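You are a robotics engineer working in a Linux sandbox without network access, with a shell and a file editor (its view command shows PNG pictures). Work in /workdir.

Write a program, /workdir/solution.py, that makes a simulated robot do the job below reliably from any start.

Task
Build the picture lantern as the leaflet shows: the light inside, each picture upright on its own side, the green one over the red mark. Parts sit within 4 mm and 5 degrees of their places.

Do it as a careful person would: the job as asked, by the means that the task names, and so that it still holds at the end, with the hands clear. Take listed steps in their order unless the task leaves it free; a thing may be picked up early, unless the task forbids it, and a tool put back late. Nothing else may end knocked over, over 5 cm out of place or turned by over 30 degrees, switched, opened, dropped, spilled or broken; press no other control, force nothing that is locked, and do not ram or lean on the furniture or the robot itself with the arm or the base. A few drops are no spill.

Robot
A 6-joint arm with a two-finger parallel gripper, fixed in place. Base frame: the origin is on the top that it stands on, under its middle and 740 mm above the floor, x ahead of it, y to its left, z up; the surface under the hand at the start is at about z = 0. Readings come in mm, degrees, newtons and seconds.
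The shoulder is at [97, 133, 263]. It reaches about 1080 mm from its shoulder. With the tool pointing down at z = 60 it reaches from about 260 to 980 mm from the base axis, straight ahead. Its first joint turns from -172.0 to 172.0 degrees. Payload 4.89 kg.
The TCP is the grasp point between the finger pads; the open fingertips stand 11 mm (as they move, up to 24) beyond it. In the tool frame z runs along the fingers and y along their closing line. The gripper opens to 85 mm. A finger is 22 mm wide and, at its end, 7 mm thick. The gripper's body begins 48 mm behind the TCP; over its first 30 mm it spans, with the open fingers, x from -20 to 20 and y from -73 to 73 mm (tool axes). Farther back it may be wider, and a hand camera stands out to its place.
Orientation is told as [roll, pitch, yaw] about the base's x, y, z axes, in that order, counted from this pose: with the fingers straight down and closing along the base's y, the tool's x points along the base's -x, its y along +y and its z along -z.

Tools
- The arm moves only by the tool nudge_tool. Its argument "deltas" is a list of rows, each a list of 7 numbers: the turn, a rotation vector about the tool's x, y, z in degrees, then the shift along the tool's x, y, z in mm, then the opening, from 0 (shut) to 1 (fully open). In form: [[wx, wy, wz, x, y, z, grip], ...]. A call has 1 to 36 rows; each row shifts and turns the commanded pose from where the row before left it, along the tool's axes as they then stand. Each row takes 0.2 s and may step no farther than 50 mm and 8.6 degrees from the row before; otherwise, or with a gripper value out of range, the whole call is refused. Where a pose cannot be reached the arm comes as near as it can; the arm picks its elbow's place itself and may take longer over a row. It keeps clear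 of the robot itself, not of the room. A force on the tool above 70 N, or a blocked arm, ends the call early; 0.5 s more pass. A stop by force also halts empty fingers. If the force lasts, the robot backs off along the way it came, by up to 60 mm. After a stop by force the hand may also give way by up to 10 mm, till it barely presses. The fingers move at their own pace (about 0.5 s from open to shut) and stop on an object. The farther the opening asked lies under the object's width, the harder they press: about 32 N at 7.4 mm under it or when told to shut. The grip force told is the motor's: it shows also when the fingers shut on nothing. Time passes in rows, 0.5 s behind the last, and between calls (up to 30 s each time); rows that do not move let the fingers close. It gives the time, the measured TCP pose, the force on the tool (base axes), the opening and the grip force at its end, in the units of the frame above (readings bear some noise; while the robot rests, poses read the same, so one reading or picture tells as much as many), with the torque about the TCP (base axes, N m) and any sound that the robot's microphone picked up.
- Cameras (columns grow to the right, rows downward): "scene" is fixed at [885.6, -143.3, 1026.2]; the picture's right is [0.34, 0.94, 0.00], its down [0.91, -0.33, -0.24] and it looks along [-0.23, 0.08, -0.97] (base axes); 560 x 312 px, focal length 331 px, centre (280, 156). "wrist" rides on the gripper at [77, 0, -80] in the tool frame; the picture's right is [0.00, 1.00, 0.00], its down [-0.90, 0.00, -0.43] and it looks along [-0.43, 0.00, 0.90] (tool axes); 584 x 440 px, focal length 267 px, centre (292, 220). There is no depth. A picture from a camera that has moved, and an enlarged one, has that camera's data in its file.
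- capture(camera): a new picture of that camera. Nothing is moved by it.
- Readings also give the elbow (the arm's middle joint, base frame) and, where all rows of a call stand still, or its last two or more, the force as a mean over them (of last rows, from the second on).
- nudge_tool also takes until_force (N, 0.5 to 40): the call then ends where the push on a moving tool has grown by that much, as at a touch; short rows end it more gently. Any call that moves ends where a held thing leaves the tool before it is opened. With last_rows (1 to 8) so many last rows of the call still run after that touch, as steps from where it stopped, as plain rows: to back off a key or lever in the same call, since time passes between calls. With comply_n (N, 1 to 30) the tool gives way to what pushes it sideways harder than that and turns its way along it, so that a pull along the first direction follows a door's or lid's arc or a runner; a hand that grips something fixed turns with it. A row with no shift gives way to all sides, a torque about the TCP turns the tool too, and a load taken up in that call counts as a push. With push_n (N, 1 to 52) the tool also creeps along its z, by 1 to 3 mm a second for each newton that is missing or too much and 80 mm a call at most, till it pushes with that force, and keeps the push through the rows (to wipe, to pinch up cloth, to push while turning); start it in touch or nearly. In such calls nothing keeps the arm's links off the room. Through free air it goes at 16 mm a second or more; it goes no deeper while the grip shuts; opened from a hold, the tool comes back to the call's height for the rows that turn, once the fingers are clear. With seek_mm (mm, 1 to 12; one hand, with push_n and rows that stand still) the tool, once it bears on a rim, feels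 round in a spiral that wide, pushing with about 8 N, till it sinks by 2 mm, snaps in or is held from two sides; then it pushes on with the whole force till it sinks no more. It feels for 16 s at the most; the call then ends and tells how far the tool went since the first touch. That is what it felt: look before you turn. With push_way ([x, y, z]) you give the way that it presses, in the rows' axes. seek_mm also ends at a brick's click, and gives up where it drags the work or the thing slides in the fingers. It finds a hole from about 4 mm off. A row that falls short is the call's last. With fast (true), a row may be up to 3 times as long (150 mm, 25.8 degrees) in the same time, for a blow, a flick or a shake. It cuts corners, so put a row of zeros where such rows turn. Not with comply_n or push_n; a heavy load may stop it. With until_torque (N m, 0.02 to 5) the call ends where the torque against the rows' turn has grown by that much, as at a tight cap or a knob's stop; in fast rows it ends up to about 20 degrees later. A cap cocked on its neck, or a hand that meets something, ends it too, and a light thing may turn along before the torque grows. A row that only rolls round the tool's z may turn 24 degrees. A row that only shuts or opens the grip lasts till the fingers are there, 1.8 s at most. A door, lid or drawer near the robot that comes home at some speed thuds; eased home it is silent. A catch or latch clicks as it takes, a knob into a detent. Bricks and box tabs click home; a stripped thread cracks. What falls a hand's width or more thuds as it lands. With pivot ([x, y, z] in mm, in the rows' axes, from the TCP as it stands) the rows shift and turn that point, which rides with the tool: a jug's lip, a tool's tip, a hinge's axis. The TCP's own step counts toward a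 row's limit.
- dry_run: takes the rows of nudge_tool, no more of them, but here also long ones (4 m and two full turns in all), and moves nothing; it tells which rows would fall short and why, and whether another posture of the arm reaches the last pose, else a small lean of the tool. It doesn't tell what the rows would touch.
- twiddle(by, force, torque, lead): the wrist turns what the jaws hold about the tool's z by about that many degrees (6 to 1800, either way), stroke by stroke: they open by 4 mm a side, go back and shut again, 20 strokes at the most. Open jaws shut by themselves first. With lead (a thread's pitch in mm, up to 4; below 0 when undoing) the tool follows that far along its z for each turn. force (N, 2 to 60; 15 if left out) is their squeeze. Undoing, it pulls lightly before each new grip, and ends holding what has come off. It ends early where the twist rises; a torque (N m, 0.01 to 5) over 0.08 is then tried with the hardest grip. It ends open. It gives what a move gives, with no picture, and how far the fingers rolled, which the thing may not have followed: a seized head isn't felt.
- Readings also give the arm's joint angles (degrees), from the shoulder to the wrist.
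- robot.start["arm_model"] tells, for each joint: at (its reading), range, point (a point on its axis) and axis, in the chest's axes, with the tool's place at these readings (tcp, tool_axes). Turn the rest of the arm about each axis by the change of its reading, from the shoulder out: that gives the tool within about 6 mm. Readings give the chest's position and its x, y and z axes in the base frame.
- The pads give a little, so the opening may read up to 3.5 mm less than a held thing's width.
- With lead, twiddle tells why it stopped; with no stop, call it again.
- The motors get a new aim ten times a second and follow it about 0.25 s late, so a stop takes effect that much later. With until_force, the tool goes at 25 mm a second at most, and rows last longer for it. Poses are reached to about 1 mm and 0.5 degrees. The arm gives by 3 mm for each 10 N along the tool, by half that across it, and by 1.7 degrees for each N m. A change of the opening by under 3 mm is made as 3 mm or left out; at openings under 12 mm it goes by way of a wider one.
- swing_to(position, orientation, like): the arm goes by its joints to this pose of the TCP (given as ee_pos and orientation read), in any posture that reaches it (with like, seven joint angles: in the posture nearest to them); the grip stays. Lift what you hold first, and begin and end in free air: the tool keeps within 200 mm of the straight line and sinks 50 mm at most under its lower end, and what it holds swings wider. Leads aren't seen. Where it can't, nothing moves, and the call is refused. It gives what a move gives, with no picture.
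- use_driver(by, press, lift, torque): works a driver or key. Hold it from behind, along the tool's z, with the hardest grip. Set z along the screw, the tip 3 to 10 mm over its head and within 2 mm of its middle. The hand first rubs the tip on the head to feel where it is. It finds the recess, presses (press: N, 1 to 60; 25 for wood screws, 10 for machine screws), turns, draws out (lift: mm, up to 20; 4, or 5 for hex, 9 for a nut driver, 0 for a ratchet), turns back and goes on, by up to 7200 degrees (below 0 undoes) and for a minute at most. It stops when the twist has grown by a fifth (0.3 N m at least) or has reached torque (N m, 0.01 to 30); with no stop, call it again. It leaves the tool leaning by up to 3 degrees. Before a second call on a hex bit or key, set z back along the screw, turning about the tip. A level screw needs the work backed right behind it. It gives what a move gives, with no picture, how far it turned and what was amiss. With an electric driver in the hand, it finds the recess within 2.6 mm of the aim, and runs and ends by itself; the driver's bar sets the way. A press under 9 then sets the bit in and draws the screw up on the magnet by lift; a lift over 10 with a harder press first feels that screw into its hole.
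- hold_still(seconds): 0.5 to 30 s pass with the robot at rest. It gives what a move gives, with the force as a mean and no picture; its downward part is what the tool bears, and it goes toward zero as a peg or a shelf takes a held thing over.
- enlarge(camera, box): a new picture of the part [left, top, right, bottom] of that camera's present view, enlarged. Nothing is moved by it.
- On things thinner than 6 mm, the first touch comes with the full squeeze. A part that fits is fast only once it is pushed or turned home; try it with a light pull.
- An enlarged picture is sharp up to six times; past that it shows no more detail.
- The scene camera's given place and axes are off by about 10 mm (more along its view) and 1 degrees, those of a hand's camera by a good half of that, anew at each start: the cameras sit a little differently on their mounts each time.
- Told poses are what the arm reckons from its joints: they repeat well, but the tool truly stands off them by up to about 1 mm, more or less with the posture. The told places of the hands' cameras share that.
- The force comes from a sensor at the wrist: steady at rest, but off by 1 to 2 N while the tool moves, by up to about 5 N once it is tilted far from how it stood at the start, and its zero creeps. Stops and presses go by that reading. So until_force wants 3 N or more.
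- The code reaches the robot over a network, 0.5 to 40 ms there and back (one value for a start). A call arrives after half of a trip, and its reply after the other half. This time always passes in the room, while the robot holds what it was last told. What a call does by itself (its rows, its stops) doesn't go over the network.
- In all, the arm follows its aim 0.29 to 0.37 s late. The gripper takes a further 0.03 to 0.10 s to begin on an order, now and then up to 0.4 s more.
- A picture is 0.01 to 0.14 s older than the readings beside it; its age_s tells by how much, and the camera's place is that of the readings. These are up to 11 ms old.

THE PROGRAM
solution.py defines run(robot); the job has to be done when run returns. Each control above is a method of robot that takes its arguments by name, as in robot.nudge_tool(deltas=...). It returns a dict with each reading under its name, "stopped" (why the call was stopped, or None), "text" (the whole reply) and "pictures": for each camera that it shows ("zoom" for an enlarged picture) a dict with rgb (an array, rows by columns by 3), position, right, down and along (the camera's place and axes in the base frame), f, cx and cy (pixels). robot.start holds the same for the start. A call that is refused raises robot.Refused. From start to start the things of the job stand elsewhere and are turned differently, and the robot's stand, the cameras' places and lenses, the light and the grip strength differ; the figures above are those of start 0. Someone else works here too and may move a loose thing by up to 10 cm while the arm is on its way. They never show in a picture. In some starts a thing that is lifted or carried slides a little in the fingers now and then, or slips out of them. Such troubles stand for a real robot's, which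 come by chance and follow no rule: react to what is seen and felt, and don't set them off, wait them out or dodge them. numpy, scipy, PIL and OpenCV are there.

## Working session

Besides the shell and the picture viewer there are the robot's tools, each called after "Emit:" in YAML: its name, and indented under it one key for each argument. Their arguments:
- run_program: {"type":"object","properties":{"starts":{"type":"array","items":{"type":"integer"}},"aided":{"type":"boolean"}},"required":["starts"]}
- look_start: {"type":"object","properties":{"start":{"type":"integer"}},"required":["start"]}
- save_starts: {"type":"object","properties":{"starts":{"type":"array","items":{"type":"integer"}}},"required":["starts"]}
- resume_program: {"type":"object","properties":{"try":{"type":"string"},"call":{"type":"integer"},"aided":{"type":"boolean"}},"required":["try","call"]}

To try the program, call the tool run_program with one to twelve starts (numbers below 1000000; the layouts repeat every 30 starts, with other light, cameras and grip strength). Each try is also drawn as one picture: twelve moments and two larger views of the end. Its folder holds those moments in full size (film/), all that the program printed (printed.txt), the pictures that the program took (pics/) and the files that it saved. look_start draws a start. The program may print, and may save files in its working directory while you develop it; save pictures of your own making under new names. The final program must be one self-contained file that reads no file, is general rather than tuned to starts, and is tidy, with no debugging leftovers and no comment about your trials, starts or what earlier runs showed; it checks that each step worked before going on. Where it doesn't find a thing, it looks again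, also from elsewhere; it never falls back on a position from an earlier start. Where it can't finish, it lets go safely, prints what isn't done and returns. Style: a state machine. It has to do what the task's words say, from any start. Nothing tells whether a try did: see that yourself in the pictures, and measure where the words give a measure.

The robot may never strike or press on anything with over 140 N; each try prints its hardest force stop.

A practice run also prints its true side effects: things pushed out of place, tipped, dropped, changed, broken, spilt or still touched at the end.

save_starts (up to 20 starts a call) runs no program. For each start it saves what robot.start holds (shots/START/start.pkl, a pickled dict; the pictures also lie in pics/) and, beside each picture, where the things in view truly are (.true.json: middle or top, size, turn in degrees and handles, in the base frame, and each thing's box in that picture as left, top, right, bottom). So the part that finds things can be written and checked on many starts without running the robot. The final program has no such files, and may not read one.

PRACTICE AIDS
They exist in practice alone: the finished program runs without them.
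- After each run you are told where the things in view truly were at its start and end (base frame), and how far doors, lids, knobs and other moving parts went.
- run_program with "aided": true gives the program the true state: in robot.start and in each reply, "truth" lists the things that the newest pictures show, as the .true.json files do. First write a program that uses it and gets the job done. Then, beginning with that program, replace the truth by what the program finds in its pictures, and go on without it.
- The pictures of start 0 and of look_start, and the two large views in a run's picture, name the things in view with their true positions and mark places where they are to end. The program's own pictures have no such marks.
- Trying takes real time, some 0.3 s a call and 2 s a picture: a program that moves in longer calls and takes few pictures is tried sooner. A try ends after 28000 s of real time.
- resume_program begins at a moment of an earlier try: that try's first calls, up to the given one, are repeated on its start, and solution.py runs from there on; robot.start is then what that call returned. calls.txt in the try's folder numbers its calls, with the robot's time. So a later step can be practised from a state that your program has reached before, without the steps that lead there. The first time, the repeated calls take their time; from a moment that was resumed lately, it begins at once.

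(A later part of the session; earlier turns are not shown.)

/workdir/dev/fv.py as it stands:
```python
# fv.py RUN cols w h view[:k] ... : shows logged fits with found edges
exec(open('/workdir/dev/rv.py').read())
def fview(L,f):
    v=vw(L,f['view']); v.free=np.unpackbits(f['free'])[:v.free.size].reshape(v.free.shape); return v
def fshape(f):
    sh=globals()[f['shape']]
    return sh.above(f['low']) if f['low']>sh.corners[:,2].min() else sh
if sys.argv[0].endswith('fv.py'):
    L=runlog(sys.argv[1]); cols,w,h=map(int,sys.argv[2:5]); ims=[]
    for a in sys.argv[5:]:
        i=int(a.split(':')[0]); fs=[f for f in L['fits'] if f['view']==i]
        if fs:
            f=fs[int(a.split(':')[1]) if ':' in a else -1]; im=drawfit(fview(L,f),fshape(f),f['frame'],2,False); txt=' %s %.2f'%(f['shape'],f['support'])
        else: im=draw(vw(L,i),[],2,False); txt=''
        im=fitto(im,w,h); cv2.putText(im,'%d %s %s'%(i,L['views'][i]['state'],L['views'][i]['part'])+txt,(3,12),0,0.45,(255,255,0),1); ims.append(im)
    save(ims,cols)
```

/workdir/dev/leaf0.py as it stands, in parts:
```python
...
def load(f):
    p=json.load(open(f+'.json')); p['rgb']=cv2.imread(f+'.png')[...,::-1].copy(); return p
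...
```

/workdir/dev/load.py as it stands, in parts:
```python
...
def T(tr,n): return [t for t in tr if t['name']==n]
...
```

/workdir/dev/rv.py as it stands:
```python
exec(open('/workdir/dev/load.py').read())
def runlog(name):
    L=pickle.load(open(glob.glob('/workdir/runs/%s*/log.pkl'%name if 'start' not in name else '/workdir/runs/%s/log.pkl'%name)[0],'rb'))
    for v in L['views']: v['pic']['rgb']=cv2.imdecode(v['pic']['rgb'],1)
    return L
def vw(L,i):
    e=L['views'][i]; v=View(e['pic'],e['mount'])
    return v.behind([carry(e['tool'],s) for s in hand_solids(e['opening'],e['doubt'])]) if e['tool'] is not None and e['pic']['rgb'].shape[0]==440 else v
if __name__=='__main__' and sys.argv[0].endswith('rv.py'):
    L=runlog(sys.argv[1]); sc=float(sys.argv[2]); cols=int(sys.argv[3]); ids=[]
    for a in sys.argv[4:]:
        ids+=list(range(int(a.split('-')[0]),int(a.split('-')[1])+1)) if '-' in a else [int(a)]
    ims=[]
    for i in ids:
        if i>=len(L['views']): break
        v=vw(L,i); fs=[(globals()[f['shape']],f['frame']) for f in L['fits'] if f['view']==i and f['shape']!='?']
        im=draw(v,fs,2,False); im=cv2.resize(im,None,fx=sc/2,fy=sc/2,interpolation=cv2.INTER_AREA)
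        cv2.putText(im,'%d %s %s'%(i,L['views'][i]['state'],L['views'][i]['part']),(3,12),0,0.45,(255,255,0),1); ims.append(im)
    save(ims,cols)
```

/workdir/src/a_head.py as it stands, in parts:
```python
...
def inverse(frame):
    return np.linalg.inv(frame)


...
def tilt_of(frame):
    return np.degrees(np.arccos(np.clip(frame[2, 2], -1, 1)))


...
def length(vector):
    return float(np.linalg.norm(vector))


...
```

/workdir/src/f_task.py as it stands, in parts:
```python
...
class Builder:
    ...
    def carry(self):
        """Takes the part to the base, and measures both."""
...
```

View /workdir/dev/m.png

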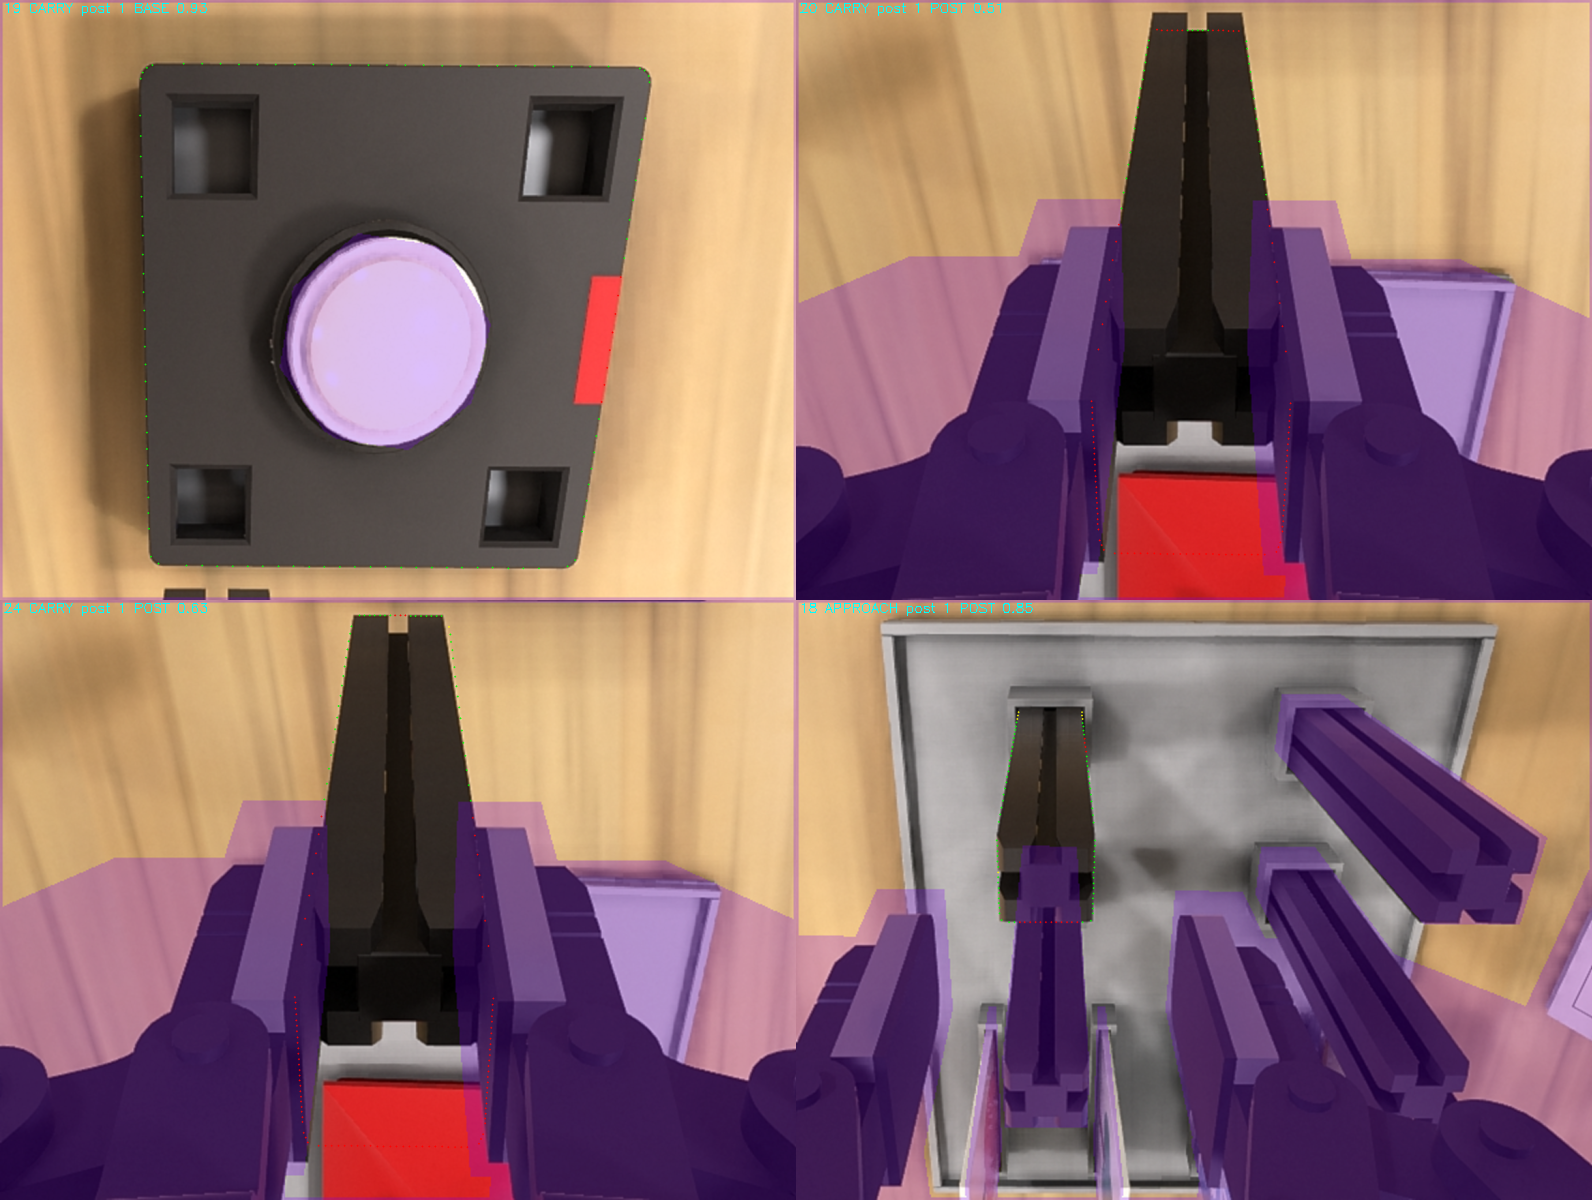

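```bash
cd /workdir && cat > dev/inhand.py <<'EOF'
exec(open('/workdir/dev/rv.py').read())
NAMES={'light':'puck light','post':'grooved post','roof':'lantern roof'}
def truthname(part): return NAMES.get(part.split()[0],'picture panel')
if sys.argv[0].endswith('inhand.py'):
  for r in sys.argv[1:]:
    L=runlog(r); print(r)
    for i,e in enumerate(L['views']):
        w=e['world'].get(e['part'])
        if not w or w[1]!='hand' or not e['truth']: continue
        fs=[f for f in L['fits'] if f['view']==i and f['shape']!='BASE']
        if not fs: continue
        f=max(fs,key=lambda f:f['support']); sh=globals()[f['shape']]; mid=np.array([0,0,{'LIGHT':13,'POST':60,'PANEL':45,'ROOF':30}[f['shape']]])
        inv=inverse(e['tool']); ts=T(e['truth'],truthname(e['part']))
        if not ts: continue
        t=min(ts,key=lambda t:length(t['centre']-carry(w[0],mid)))
        print('  v%d %-14s prior'%(i,e['part']),carry(inv@w[0],mid).round(1),'fit',carry(inv@f['frame'],mid).round(1),'true',carry(inv,t['centre']).round(1),'tilt',t.get('tilt'),'fit tilt %.1f'%tilt_of(f['frame']),'seen %.2f sup %.2f'%(f['seen'],f['support']))
EOF
python3 dev/inhand.py 013_start37 013_start49 013_start55; awk '/^APPROACH yellow/{f=1} f' runs/013_start37/trace.txt | cut -c1-220 | head -24
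```

```text
013_start37
  v13 light          prior [-0.2  0.  17.3] fit [ 0.8 -0.6 18.2] true [ 1.3 -0.6 16.7] tilt 0 fit tilt 0.5 seen 0.76 sup 0.83
  v17 post 1         prior [ 0.4 -0.  46.6] fit [ 0.4  0.6 46.6] true [ 0.8 -0.3 46.1] tilt 0 fit tilt 0.7 seen 0.52 sup 0.85
  v21 post 2         prior [-0.5 -0.  45.3] fit [-1.2 -0.1 45.1] true [ 0.8 -0.6 44.9] tilt 0 fit tilt 0.9 seen 0.52 sup 0.91
  v25 post 3         prior [ 0.5 -0.  46.7] fit [ 0.5 -1.6 46.4] true [ 1.8 -0.4 46.9] tilt 0 fit tilt 0.8 seen 0.54 sup 0.82
  v29 post 4         prior [ 0.1 -0.  45.6] fit [-0.9 -0.1 45.4] true [ 1.2  0.2 45.7] tilt 0 fit tilt 0.9 seen 0.51 sup 0.90
  v33 blue picture   prior [ 7.  -0.  35.8] fit [ 9.   1.  34.7] true [ 9.  -0.3 34.8] tilt 0 fit tilt 0.5 seen 1.00 sup 0.74
  v37 orange picture prior [ 6.5  0.  35.3] fit [ 6.7 -0.  34.5] true [ 8.1 -0.5 35. ] tilt 0 fit tilt 0.3 seen 1.00 sup 0.63
013_start49
  v14 light          prior [ 0.3  0.  17.4] fit [ 1.4 -0.2 17.7] true [-0.  -0.3 17.2] tilt 0 fit tilt 2.4 seen 0.76 sup 0.94
  v18 post 1         prior [ 0.   0.  45.9] fit [-1.9  1.9 45.9] true [-1.8  0.9 46.1] tilt 1 fit tilt 0.7 seen 0.55 sup 0.82
  v22 post 2         prior [-1.  -0.  46.2] fit [-3.4 -0.5 46.2] true [-2.1 -0.4 46.4] tilt 0 fit tilt 1.0 seen 0.51 sup 0.90
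  v26 post 3         prior [-0.1 -0.  46.2] fit [-0.7  0.  46.4] true [-1.3  0.7 47. ] tilt 0 fit tilt 0.7 seen 0.51 sup 0.83
  v30 post 4         prior [ 0.2  0.  45.7] fit [-0.7  0.6 45.6] true [-1.1  0.9 45.4] tilt 0 fit tilt 0.3 seen 0.52 sup 0.85
  v34 blue picture   prior [ 0.6  0.  35.8] fit [-1.1  1.2 35.3] true [-1.3 -0.4 36.5] tilt 0 fit tilt 1.1 seen 1.00 sup 0.83
  v38 orange picture prior [-0.2  0.  35.9] fit [-1.  -0.4 35.7] true [-0.8 -0.5 37. ] tilt 0 fit tilt 0.6 seen 1.00 sup 0.86
  v42 yellow picture prior [-0.4 -0.  35.7] fit [-0.6  1.5 35.3] true [-1.4  0.2 36.1] tilt 0 fit tilt 0.4 seen 1.00 sup 0.77
  v46 green picture  prior [ 0.4 -0.  36.2] fit [ 0.9  0.5 35.8] true [-1.2  0.3 36.7] tilt 0 fit tilt 0.3 seen 1.00 sup 0.89
APPROACH yellow picture call 174
  #176 14 rows  [852.  417.4 174.3] [-0.2  0.2 37.7] F [0.  0.  0.5] op 16.1 t 272  
    fit v39 TRAY seen 0.60 sup 0.98 d [ 0.1 -1.2  0.   0.   0.  -0.4] at [842.6 321.2   0. ] yaw 37.3 tilt 0.0
    fit v39 PANEL seen 1.00 sup 0.95 d [ 0.2 -0.3  0.   0.1 -0.   0.1] at [853.6 416.    4. ] yaw 37.4 tilt 0.1
GRASP yellow picture call 177
  #178 2 rows  [854.2 415.8 173.4] [-0.2  0.2 37.7] F [-0.1 -0.4 -0.1] op 16.1 t 273  
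  #179 16 rows 6 [854.  415.4  96.7] [-0.2  0.2 37.7] F [-0.3  0.2  0.7] op 16.1 t 277  
  #180 3 rows 6 [853.3 416.6  85.1] [-0.2  0.2 37.7] F [0.1 0.  0.5] op 16.1 t 278  
  #181 1 rows  [853.4 416.5  85.2] [-0.2  0.2 37.7] F [-0.2 -0.3  0.5] op 2.8 t 279  
  #182 5 rows  [853.5 416.4 110.3] [-0.2  0.2 37.7] F [-0.1 -0.1 -0.7] op 2.8 t 281  
CARRY yellow picture call 182
  #184 21 rows  [828.2 385.3 230.1] [ 0.2 -0.1 31.8] F [0.2 0.3 0. ] op 0.0 t 283 stopped in row 8: the held thing left the tool; the commanded pose is now the measured one heard: thud | stopped in row 8: the held thing 
  !! Trouble('a move ended early (stopped in row 8: the held thing left the tool; the commanded pose is now the measured one)')
RECOVER yellow picture call 184
  #185 1 rows  [828.3 385.2 230.4] [ 0.2 -0.1 31.8] F [0.2 0.2 0.2] op 12.0 t 284  
  #186 5 rows  [827.8 385.1 264.9] [ 0.2 -0.1 31.8] F [-0.3 -0.1 -0.5] op 12.0 t 286  
  #187 2 rows  [827.9 385.1 264.9] [ 0.2 -0.1 31.8] F [-0.1  0.1 -0.6] op 12.0 t 287  
CHOOSE yellow picture call 187
SEARCH yellow picture call 187
  dry: would fall short: row 1, 2 (row 1: joint 3 at its end (1 is at the shoulder); short by 73.0 mm and 0.0 degrees; another posture of the arm reaches the last pose)
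  dry: would fall short: row 1, 2 (row 1: joint 3 at its end (1 is at the shoulder); short by 73.0 mm and 0.0 degrees; another posture of the arm reaches the last pose)
  dry: would fall short: row 1, 2, 3 (row 1: joint 3 at its end (1 is at the shoulder); short by 73.0 mm and 0.0 degrees; another posture of the arm reaches the last pose)
  dry: would fall short: row 1, 2 (row 1: joint 3 at its end (1 is at the shoulder); short by 73.0 mm and 0.0 degrees; another posture of the arm reaches the last pose)
  dry: would fall short: row 1 (row 1: joint 3 at its end (1 is at the shoulder); short by 73.0 mm and 0.0 degrees; another posture of the arm reaches the last pose)Traceback (most recent call last):
  File "/workdir/dev/inhand.py", line 12, in <module>
    f=max(fs,key=lambda f:f['support']); sh=globals()[f['shape']]; mid=np.array([0,0,{'LIGHT':13,'POST':60,'PANEL':45,'ROOF':30}[f['shape']]])
                                                                                     ~~~~~~~~~~~~~~~~~~~~~~~~~~~~~~~~~~~~~~~~~~~^^^^^^^^^^^^
KeyError: 'LEAFLET'
```

View /workdir/runs/013_start37/film.png

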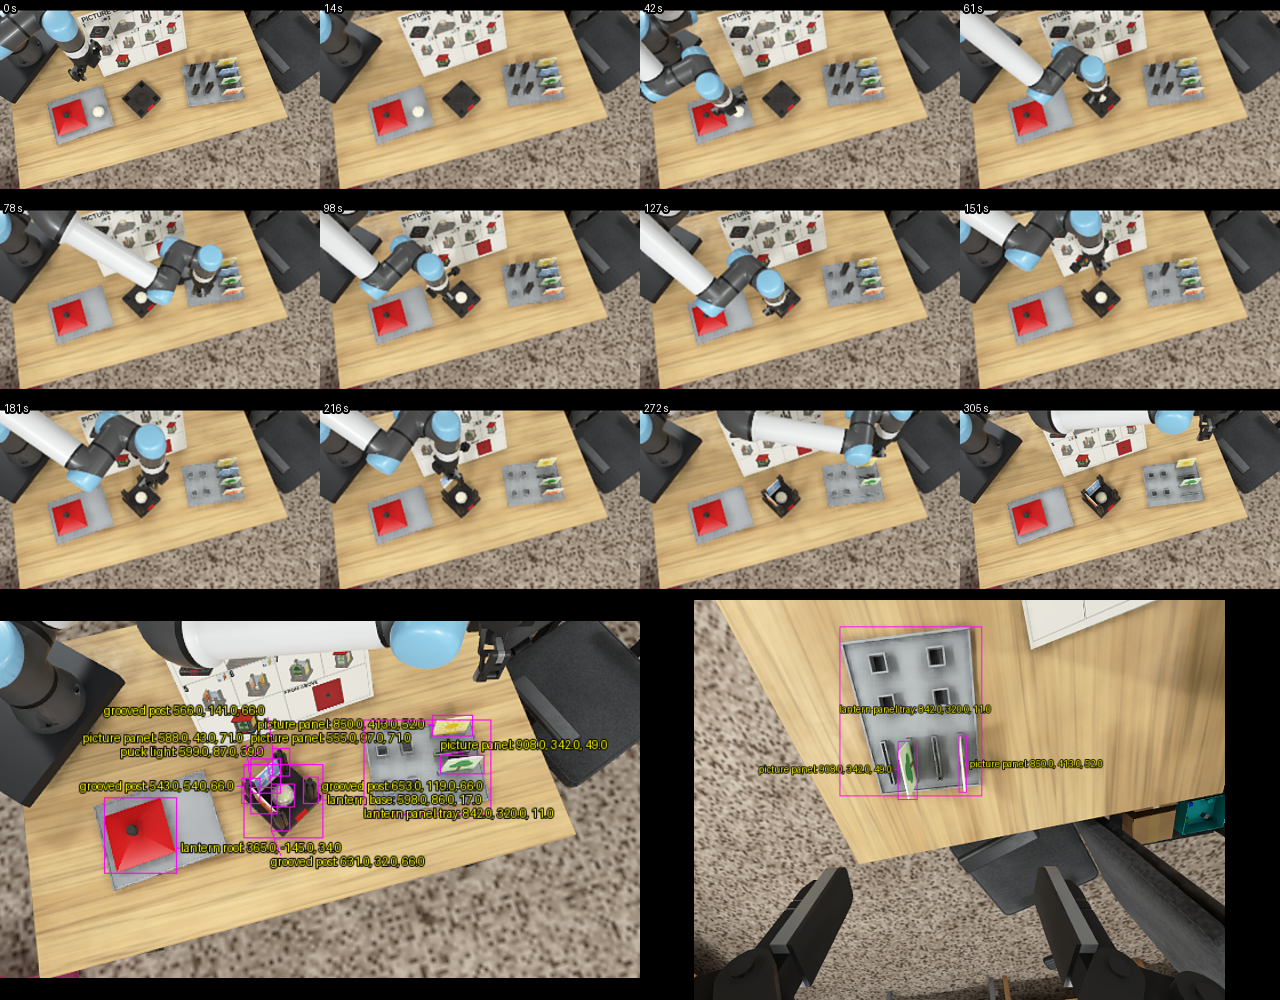

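```bash
cd /workdir && grep -n -A14 '^APPROACH orange' runs/013_start55/trace.txt | cut -c1-200 | head -30; grep -A14 '^APPROACH roof' runs/013_start49/trace.txt | cut -c1-200 | head -30;  grep -A9 '^CARRY roof' runs/013_start49/trace.txt | cut -c1-200 | head -10; grep -A1 '^CHECK' runs/013_start{49,55,37}/trace.txt | grep fit | cut -c6-170
```

```text
238:APPROACH orange picture call 166
239-  #168 30 rows  [839.6 220.5 174.5] [ 0.3  0.2 45.4] F [-0.3  0.1  1.3] op 15.8 t 276  
240-    fit v41 TRAY seen 0.56 sup 0.98 d [ 0.  -1.3  0.   0.   0.  -0.2] at [745.1 222.5   0. ] yaw 45.3 tilt 0.0
241-    fit v41 PANEL seen 1.00 sup 0.05 d [-0.2 -0.1 -0.  -0.1 -0.   0.2] at [840.5 220.8   4. ] yaw 45.6 tilt 0.1
242-SEARCH orange picture call 169
243-  #171 22 rows  [502.1 117.6 512.7] [  0.3  -3.9 -41.9] F [1.  0.1 0.6] op 15.8 t 282  
244-  #174 27 rows  [649.7  62.1 524.2] [ -0.2  14.9 138.2] F [-0.3  0.2  0.4] op 15.8 t 288  
245-  #177 27 rows  [390.2 -50.1 512.6] [  0.   -3.9 -41.8] F [0.3 0.3 1.2] op 15.8 t 294  
246-  #180 14 rows  [654.4 317.5 512.8] [  0.   -3.9 -41.7] F [-0.2  0.1  0.8] op 15.8 t 297  
247-  !! Trouble('it was not found')
248-RECOVER orange picture call 181
249-  #182 1 rows  [654.4 317.4 512.8] [  0.   -3.9 -41.7] F [-0.1  0.4  0.7] op 11.9 t 299  
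250-  #183 5 rows  [654.1 317.7 547.7] [  0.   -3.8 -41.7] F [0.3 0.1 0.2] op 11.9 t 301  
251-  #184 2 rows  [654.1 317.7 547.7] [  0.   -3.8 -41.7] F [0.5 0.  0.3] op 11.9 t 302  
252-CHOOSE orange picture call 184
APPROACH roof call 218
  #220 14 rows  [ 257.8 -203.   175.4] [  0.   -0.2 -57.5] F [ 1.1 -0.6  0.3] op 52.1 t 359  
    fit v48 ROOF seen 1.00 sup 1.00 d [3.3 1.9 2.7 0.  0.  0. ] at [ 260.  -200.     4.4] yaw 32.6 tilt 0.0
  #222 6 rows 8 [ 260.2 -201.   124. ] [  0.   -0.3 -57.5] F [ 0.5 -0.8  0.4] op 52.1 t 362  
    fit v49 ROOF seen 0.89 sup 1.00 d [ 0.4 -0.2  0.1  0.   0.  -0. ] at [ 260.5 -199.9    4.5] yaw 32.6 tilt 0.0
GRASP roof call 223
  #224 2 rows  [ 260.3 -200.9  124. ] [  0.   -0.3 -57.4] F [ 0.2 -0.6  0.3] op 52.1 t 363  
  #225 10 rows 6 [ 260.7 -199.    77.1] [  0.   -0.2 -57.4] F [ 0.2 -0.7  0.6] op 52.1 t 366  
  #226 4 rows 6 [ 260.6 -199.8   64.3] [  0.   -0.2 -57.4] F [ 0.5 -0.6  0.4] op 52.1 t 367  
  #227 1 rows  [ 260.8 -199.8   64.3] [  0.   -0.3 -57.4] F [-1.9  6.  18.9] op 23.5 t 369  
  #228 5 rows  [ 260.4 -199.7   89.2] [  0.   -0.3 -57.4] F [ 0.7 -1.1 -1.6] op 23.5 t 370  
CARRY roof call 228
  #230 25 rows  [631.6 133.4 209.8] [ 0.3 -0.1 32.1] F [ 0.  -0.5 -1.5] op 23.5 t 376  
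    fit v50 BASE seen 0.15 sup 1.00 d [-0.8 -0.2  0.   0.   0.  -0. ] at [511.6  59.1   0. ] yaw 32.0 tilt 0.0
    fit v51 BASE seen 0.11 sup 0.18 d [1.9 0.  0.  0.  0.  0.3] at [519.9  90.4   0. ] yaw 20.4 tilt 0.0
CARRY roof call 228
  #230 25 rows  [631.6 133.4 209.8] [ 0.3 -0.1 32.1] F [ 0.  -0.5 -1.5] op 23.5 t 376  
    fit v50 BASE seen 0.15 sup 1.00 d [-0.8 -0.2  0.   0.   0.  -0. ] at [511.6  59.1   0. ] yaw 32.0 tilt 0.0
    fit v51 BASE seen 0.11 sup 0.18 d [1.9 0.  0.  0.  0.  0.3] at [519.9  90.4   0. ] yaw 20.4 tilt 0.0
    fit v51 BASE seen 0.34 sup 0.11 d [-0.3  0.8  0.   0.   0.  -0. ] at [517.6  54.4   0. ] yaw 20.1 tilt 0.0
    fit v51 BASE seen 0.12 sup 0.31 d [ 2.7 -0.   0.   0.   0.  -0.5] at [544.2  49.5   0. ] yaw 41.5 tilt 0.0
  !! Trouble('the base is not in sight')
RECOVER roof call 232
  #233 2 rows  [631.3 133.3 210.4] [ 0.2 -0.1 32.1] F [ 0.  -0.8 -1.4] op 23.5 t 377  
CARRY roof call 233
013_start49/trace.txt-    fit v15 LIGHT seen 1.00 sup 0.97 d [-0.3  0.6  2.1  0.3  0.  -0. ] at [511.5  59.9  28.1] yaw 32.0 tilt 0.3
013_start49/trace.txt-    fit v19 POST seen 1.00 sup 0.65 d [-0.6 -1.1 -1.2 -0.8  0.1 -0.2] at [451.   74.    4.8] yaw 121.9 tilt 0.8
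013_start49/trace.txt-    fit v23 POST seen 1.00 sup 0.88 d [-0.3  0.  -1.1 -0.4  0.4  0. ] at [497.8  -2.6   4.9] yaw -58.0 tilt 0.5
013_start49/trace.txt-    fit v27 POST seen 1.00 sup 0.80 d [-0.  -0.4 -1.4 -0.3  0.3 -0.1] at [526.3 121.    4.6] yaw 32.0 tilt 0.4
013_start49/trace.txt-    fit v31 POST seen 1.00 sup 0.78 d [-0.1 -0.3 -1.5 -0.3  0.2 -0.1] at [574.1  44.9   4.5] yaw 32.0 tilt 0.3
013_start49/trace.txt-    fit v35 PANEL seen 1.00 sup 0.81 d [ 0.2  0.   0.5 -0.5 -0.  -0.1] at [487.6  96.9  26.5] yaw -148.1 tilt 0.5
013_start49/trace.txt-    fit v39 PANEL seen 1.00 sup 0.81 d [ 0.2 -0.4  0.5 -0.6 -0.  -0.3] at [473.6  34.9  26.5] yaw -58.2 tilt 0.6
013_start49/trace.txt-    fit v43 PANEL seen 1.00 sup 0.81 d [ 0.1 -0.1  0.3 -0.5 -0.   0.6] at [549.8  83.6  26.3] yaw 122.7 tilt 0.5
013_start49/trace.txt-    fit v47 PANEL seen 1.00 sup 0.76 d [-1.9 -1.9 -0.3 -0.9 -0.5 -0.2] at [535.4  19.   25.7] yaw 31.9 tilt 1.0
013_start55/trace.txt-    fit v20 LIGHT seen 1.00 sup 0.94 d [-0.3  0.6  1.6  0.6  0.3  0. ] at [558.2  59.4  27.6] yaw 17.9 tilt 0.7
013_start55/trace.txt-    fit v24 POST seen 1.00 sup 0.74 d [-0.5  1.9 -0.1  1.   0.1  0.2] at [500.4  86.7   5.9] yaw 108.1 tilt 1.0
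013_start55/trace.txt-    fit v28 POST seen 1.00 sup 0.85 d [-0.7  0.1 -0.6  0.2  0.5  0. ] at [529.8   2.9   5.4] yaw -72.1 tilt 0.6
013_start55/trace.txt-    fit v32 POST seen 1.00 sup 0.78 d [-0.4  0.1 -0.6  0.2  0.5  0.2] at [586.9 115.5   5.4] yaw 18.1 tilt 0.6
013_start55/trace.txt-    fit v36 POST seen 1.00 sup 0.78 d [-0.2  0.1 -0.8  0.2  0.5 -0. ] at [614.9  29.8   5.2] yaw 18.0 tilt 0.5
013_start55/trace.txt-    fit v40 PANEL seen 0.74 sup 0.72 d [ 0.3 -0.2  0.3  0.2  0.1  0.2] at [544.5 101.7  26.3] yaw -161.9 tilt 0.2
013_start37/trace.txt-    fit v14 LIGHT seen 1.00 sup 0.95 d [-0.3  0.7  1.3  0.5 -0.2  0. ] at [599.3  86.7  27.3] yaw 30.3 tilt 0.5
013_start37/trace.txt-    fit v18 POST seen 1.00 sup 0.62 d [-0.2 -0.2 -0.5  0.   0.2  0.1] at [544.7  54.2   5.5] yaw -104.6 tilt 0.2
013_start37/trace.txt-    fit v22 POST seen 1.00 sup 0.79 d [-0.8  0.3 -0.3  0.2  0.2 -0. ] at [631.6  31.9   5.7] yaw -14.7 tilt 0.2
013_start37/trace.txt-    fit v26 POST seen 1.00 sup 0.71 d [-0.7  0.2 -0.5  0.   0.3 -0.1] at [567.5 140.7   5.5] yaw 75.1 tilt 0.3
013_start37/trace.txt-    fit v30 POST seen 1.00 sup 0.79 d [-0.6 -0.  -0.3  0.1  0.1  0. ] at [654.4 118.9   5.7] yaw -14.7 tilt 0.2
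013_start37/trace.txt-    fit v34 PANEL seen 0.93 sup 0.85 d [ 0.1  0.1  0.4 -0.1  0.1 -0. ] at [556.5  97.4  26.4] yaw -104.7 tilt 0.1
013_start37/trace.txt-    fit v38 PANEL seen 1.00 sup 0.82 d [ 1.2  0.5  0.1  0.4  0.5 -0.2] at [589.4  42.9  26.1] yaw -14.9 tilt 0.6
```

```bash
cd /workdir && python3 dev/fv.py 013_start55 2 800 600 41 39 && cp dev/m.png dev/m1.png && python3 dev/fv.py 013_start49 2 800 600 50 38 && python3 -c "
import cv2,numpy as np
cv2.imwrite('/workdir/dev/m.png',np.vstack([cv2.imread('/workdir/dev/m1.png'),cv2.imread('/workdir/dev/m.png')]))"
```

```text
(no output)
```

View /workdir/dev/m.png

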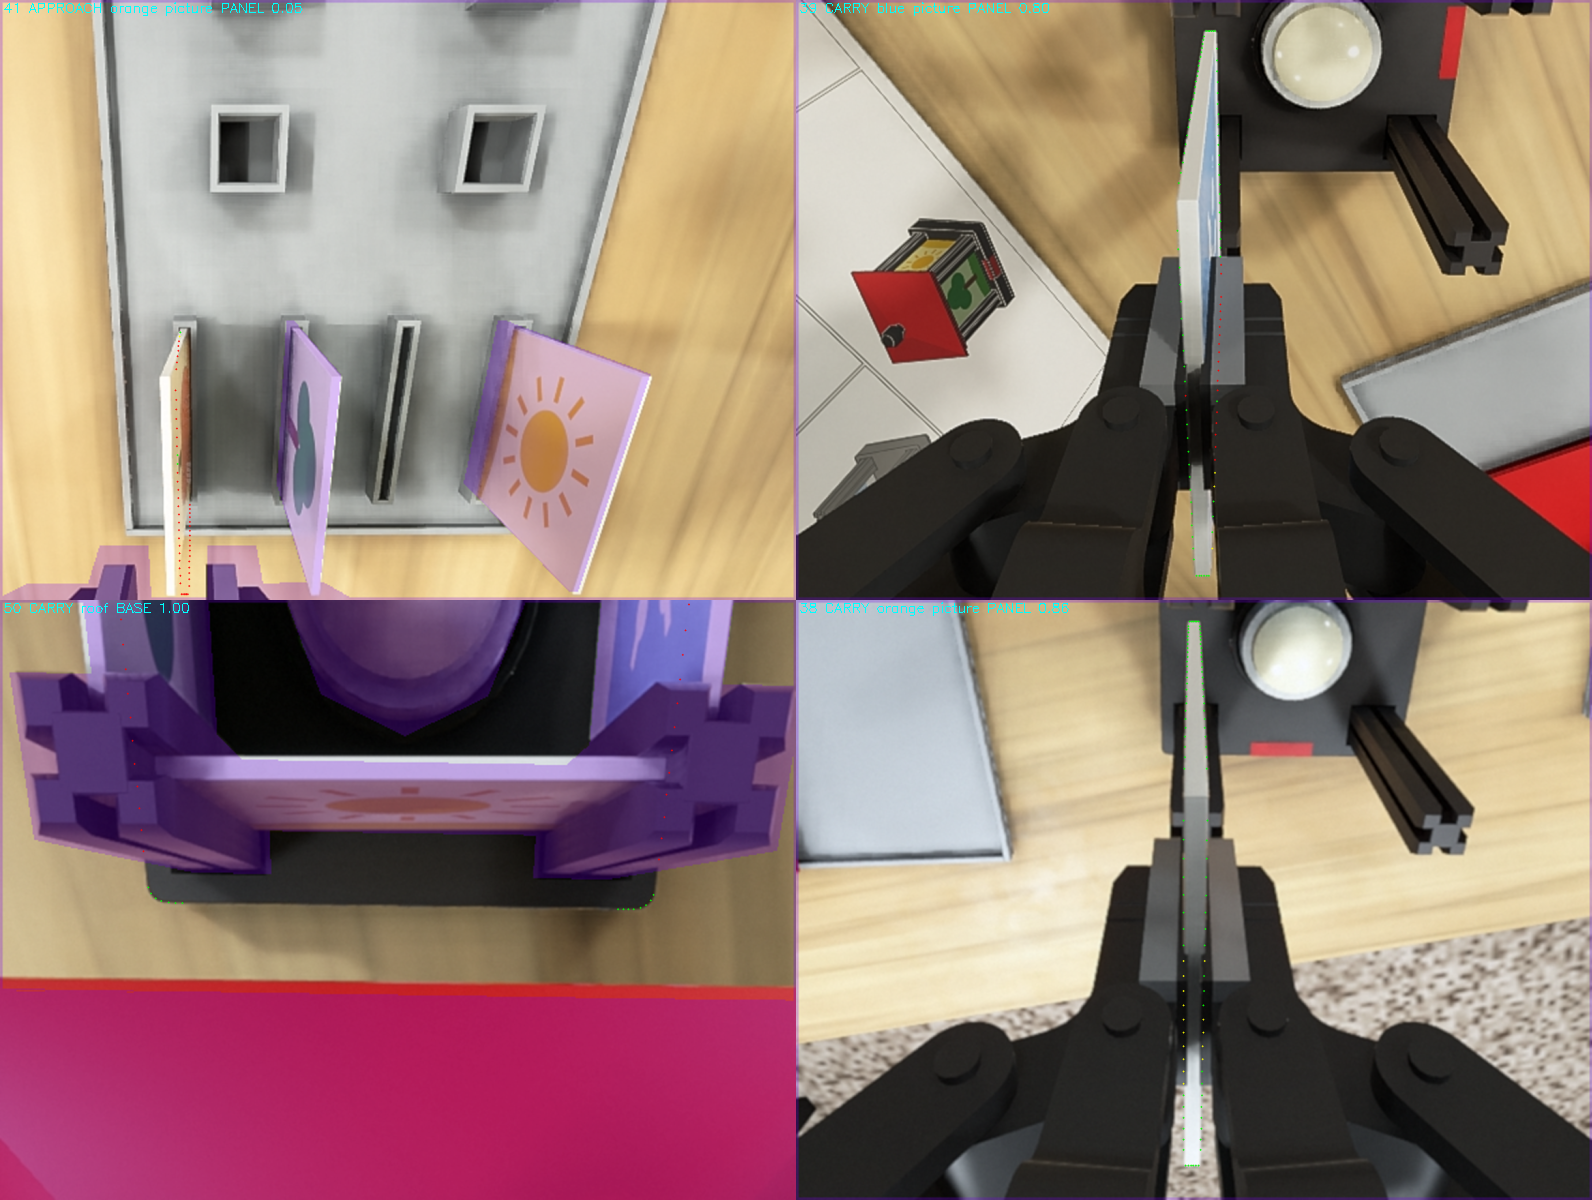

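```bash
cd /workdir && python3 - <<'EOF'
import pickle,numpy as np
np.set_printoptions(precision=2,suppress=True,linewidth=200)
for s in (0,7):
    st=pickle.load(open('shots/%d/start.pkl'%s,'rb')); m=st['arm_model']
    for k,v in m.items(): print(k,np.array(v).tolist())
    print(st['chest position'] if 'chest position' in st else [k for k in st])
EOF
grep -h -A2 '^CARRY .*picture' runs/013_start49/trace.txt | grep BASE | cut -c1-120
```

```text
at [-15.48, 2.03, 0.0, 106.28, 108.35, 90.01, -15.51]
range [[-170.0, 170.0], [-95.0, 112.0], [0.0, 0.0], [2.0, 164.0], [-66.0, 273.0], [-170.0, 170.0], [-175.0, 175.0]]
point [[60.0, 0.0, 0.0], [96.8, 133.0, 0.0], [96.8, 133.0, 0.0], [76.4, 2.7, 424.8], [435.1, -96.6, 301.6], [468.9, 25.8, 301.6], [565.4, -0.9, 201.7]]
axis [[0.0, 0.0, 1.0], [0.2669, 0.9637, 0.0], [0.0, 0.0, 0.0], [0.2669, 0.9637, 0.0], [-0.2669, -0.9637, 0.0], [-0.9637, 0.2669, -0.0007], [0.0006, -0.0004, -1.0]]
slides [False, False, False, False, False, False, False]
tcp [565.5, -1.0, 59.7]
tool_axes [[-1.0, -0.0005, -0.0006], [-0.0005, 1.0, -0.0004], [0.0006, -0.0004, -1.0]]
[-0.0, 0.0, 263.0]
at [-29.63, 3.01, 0.0, 111.73, 114.74, 89.99, -29.64]
range [[-170.0, 170.0], [-95.0, 112.0], [0.0, 0.0], [2.0, 164.0], [-66.0, 273.0], [-170.0, 170.0], [-175.0, 175.0]]
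point [[60.0, 0.0, 0.0], [128.2, 120.0, 0.0], [128.2, 120.0, 0.0], [82.8, -4.9, 424.5], [392.3, -181.0, 260.4], [455.1, -70.6, 260.4], [542.0, -120.0, 160.4]]
axis [[0.0, 0.0, 1.0], [0.4944, 0.8692, 0.0], [0.0, 0.0, 0.0], [0.4944, 0.8692, 0.0], [-0.4944, -0.8692, 0.0], [-0.8692, 0.4944, -0.0001], [0.0002, 0.0001, -1.0]]
slides [False, False, False, False, False, False, False]
tcp [542.0, -120.0, 18.4]
tool_axes [[-1.0, -0.0002, -0.0002], [-0.0002, 1.0, 0.0001], [0.0002, 0.0001, -1.0]]
[-0.1, 0.1, 263.0]
    fit v33 BASE seen 0.77 sup 0.85 d [-0.7 -0.2  0.   0.   0.   0. ] at [511.6  58.9   0. ] yaw 32.1 tilt 0.0
    fit v37 BASE seen 0.78 sup 0.85 d [ 0.6 -0.   0.   0.   0.  -0. ] at [512.1  59.2   0. ] yaw 32.1 tilt 0.0
    fit v41 BASE seen 0.44 sup 0.95 d [-0.2  0.7  0.   0.   0.  -0. ] at [511.5  59.6   0. ] yaw 32.0 tilt 0.0
    fit v45 BASE seen 0.44 sup 0.78 d [ 0.6 -0.2  0.   0.   0.   0.1] at [512.1  59.7   0. ] yaw 32.1 tilt 0.0
```

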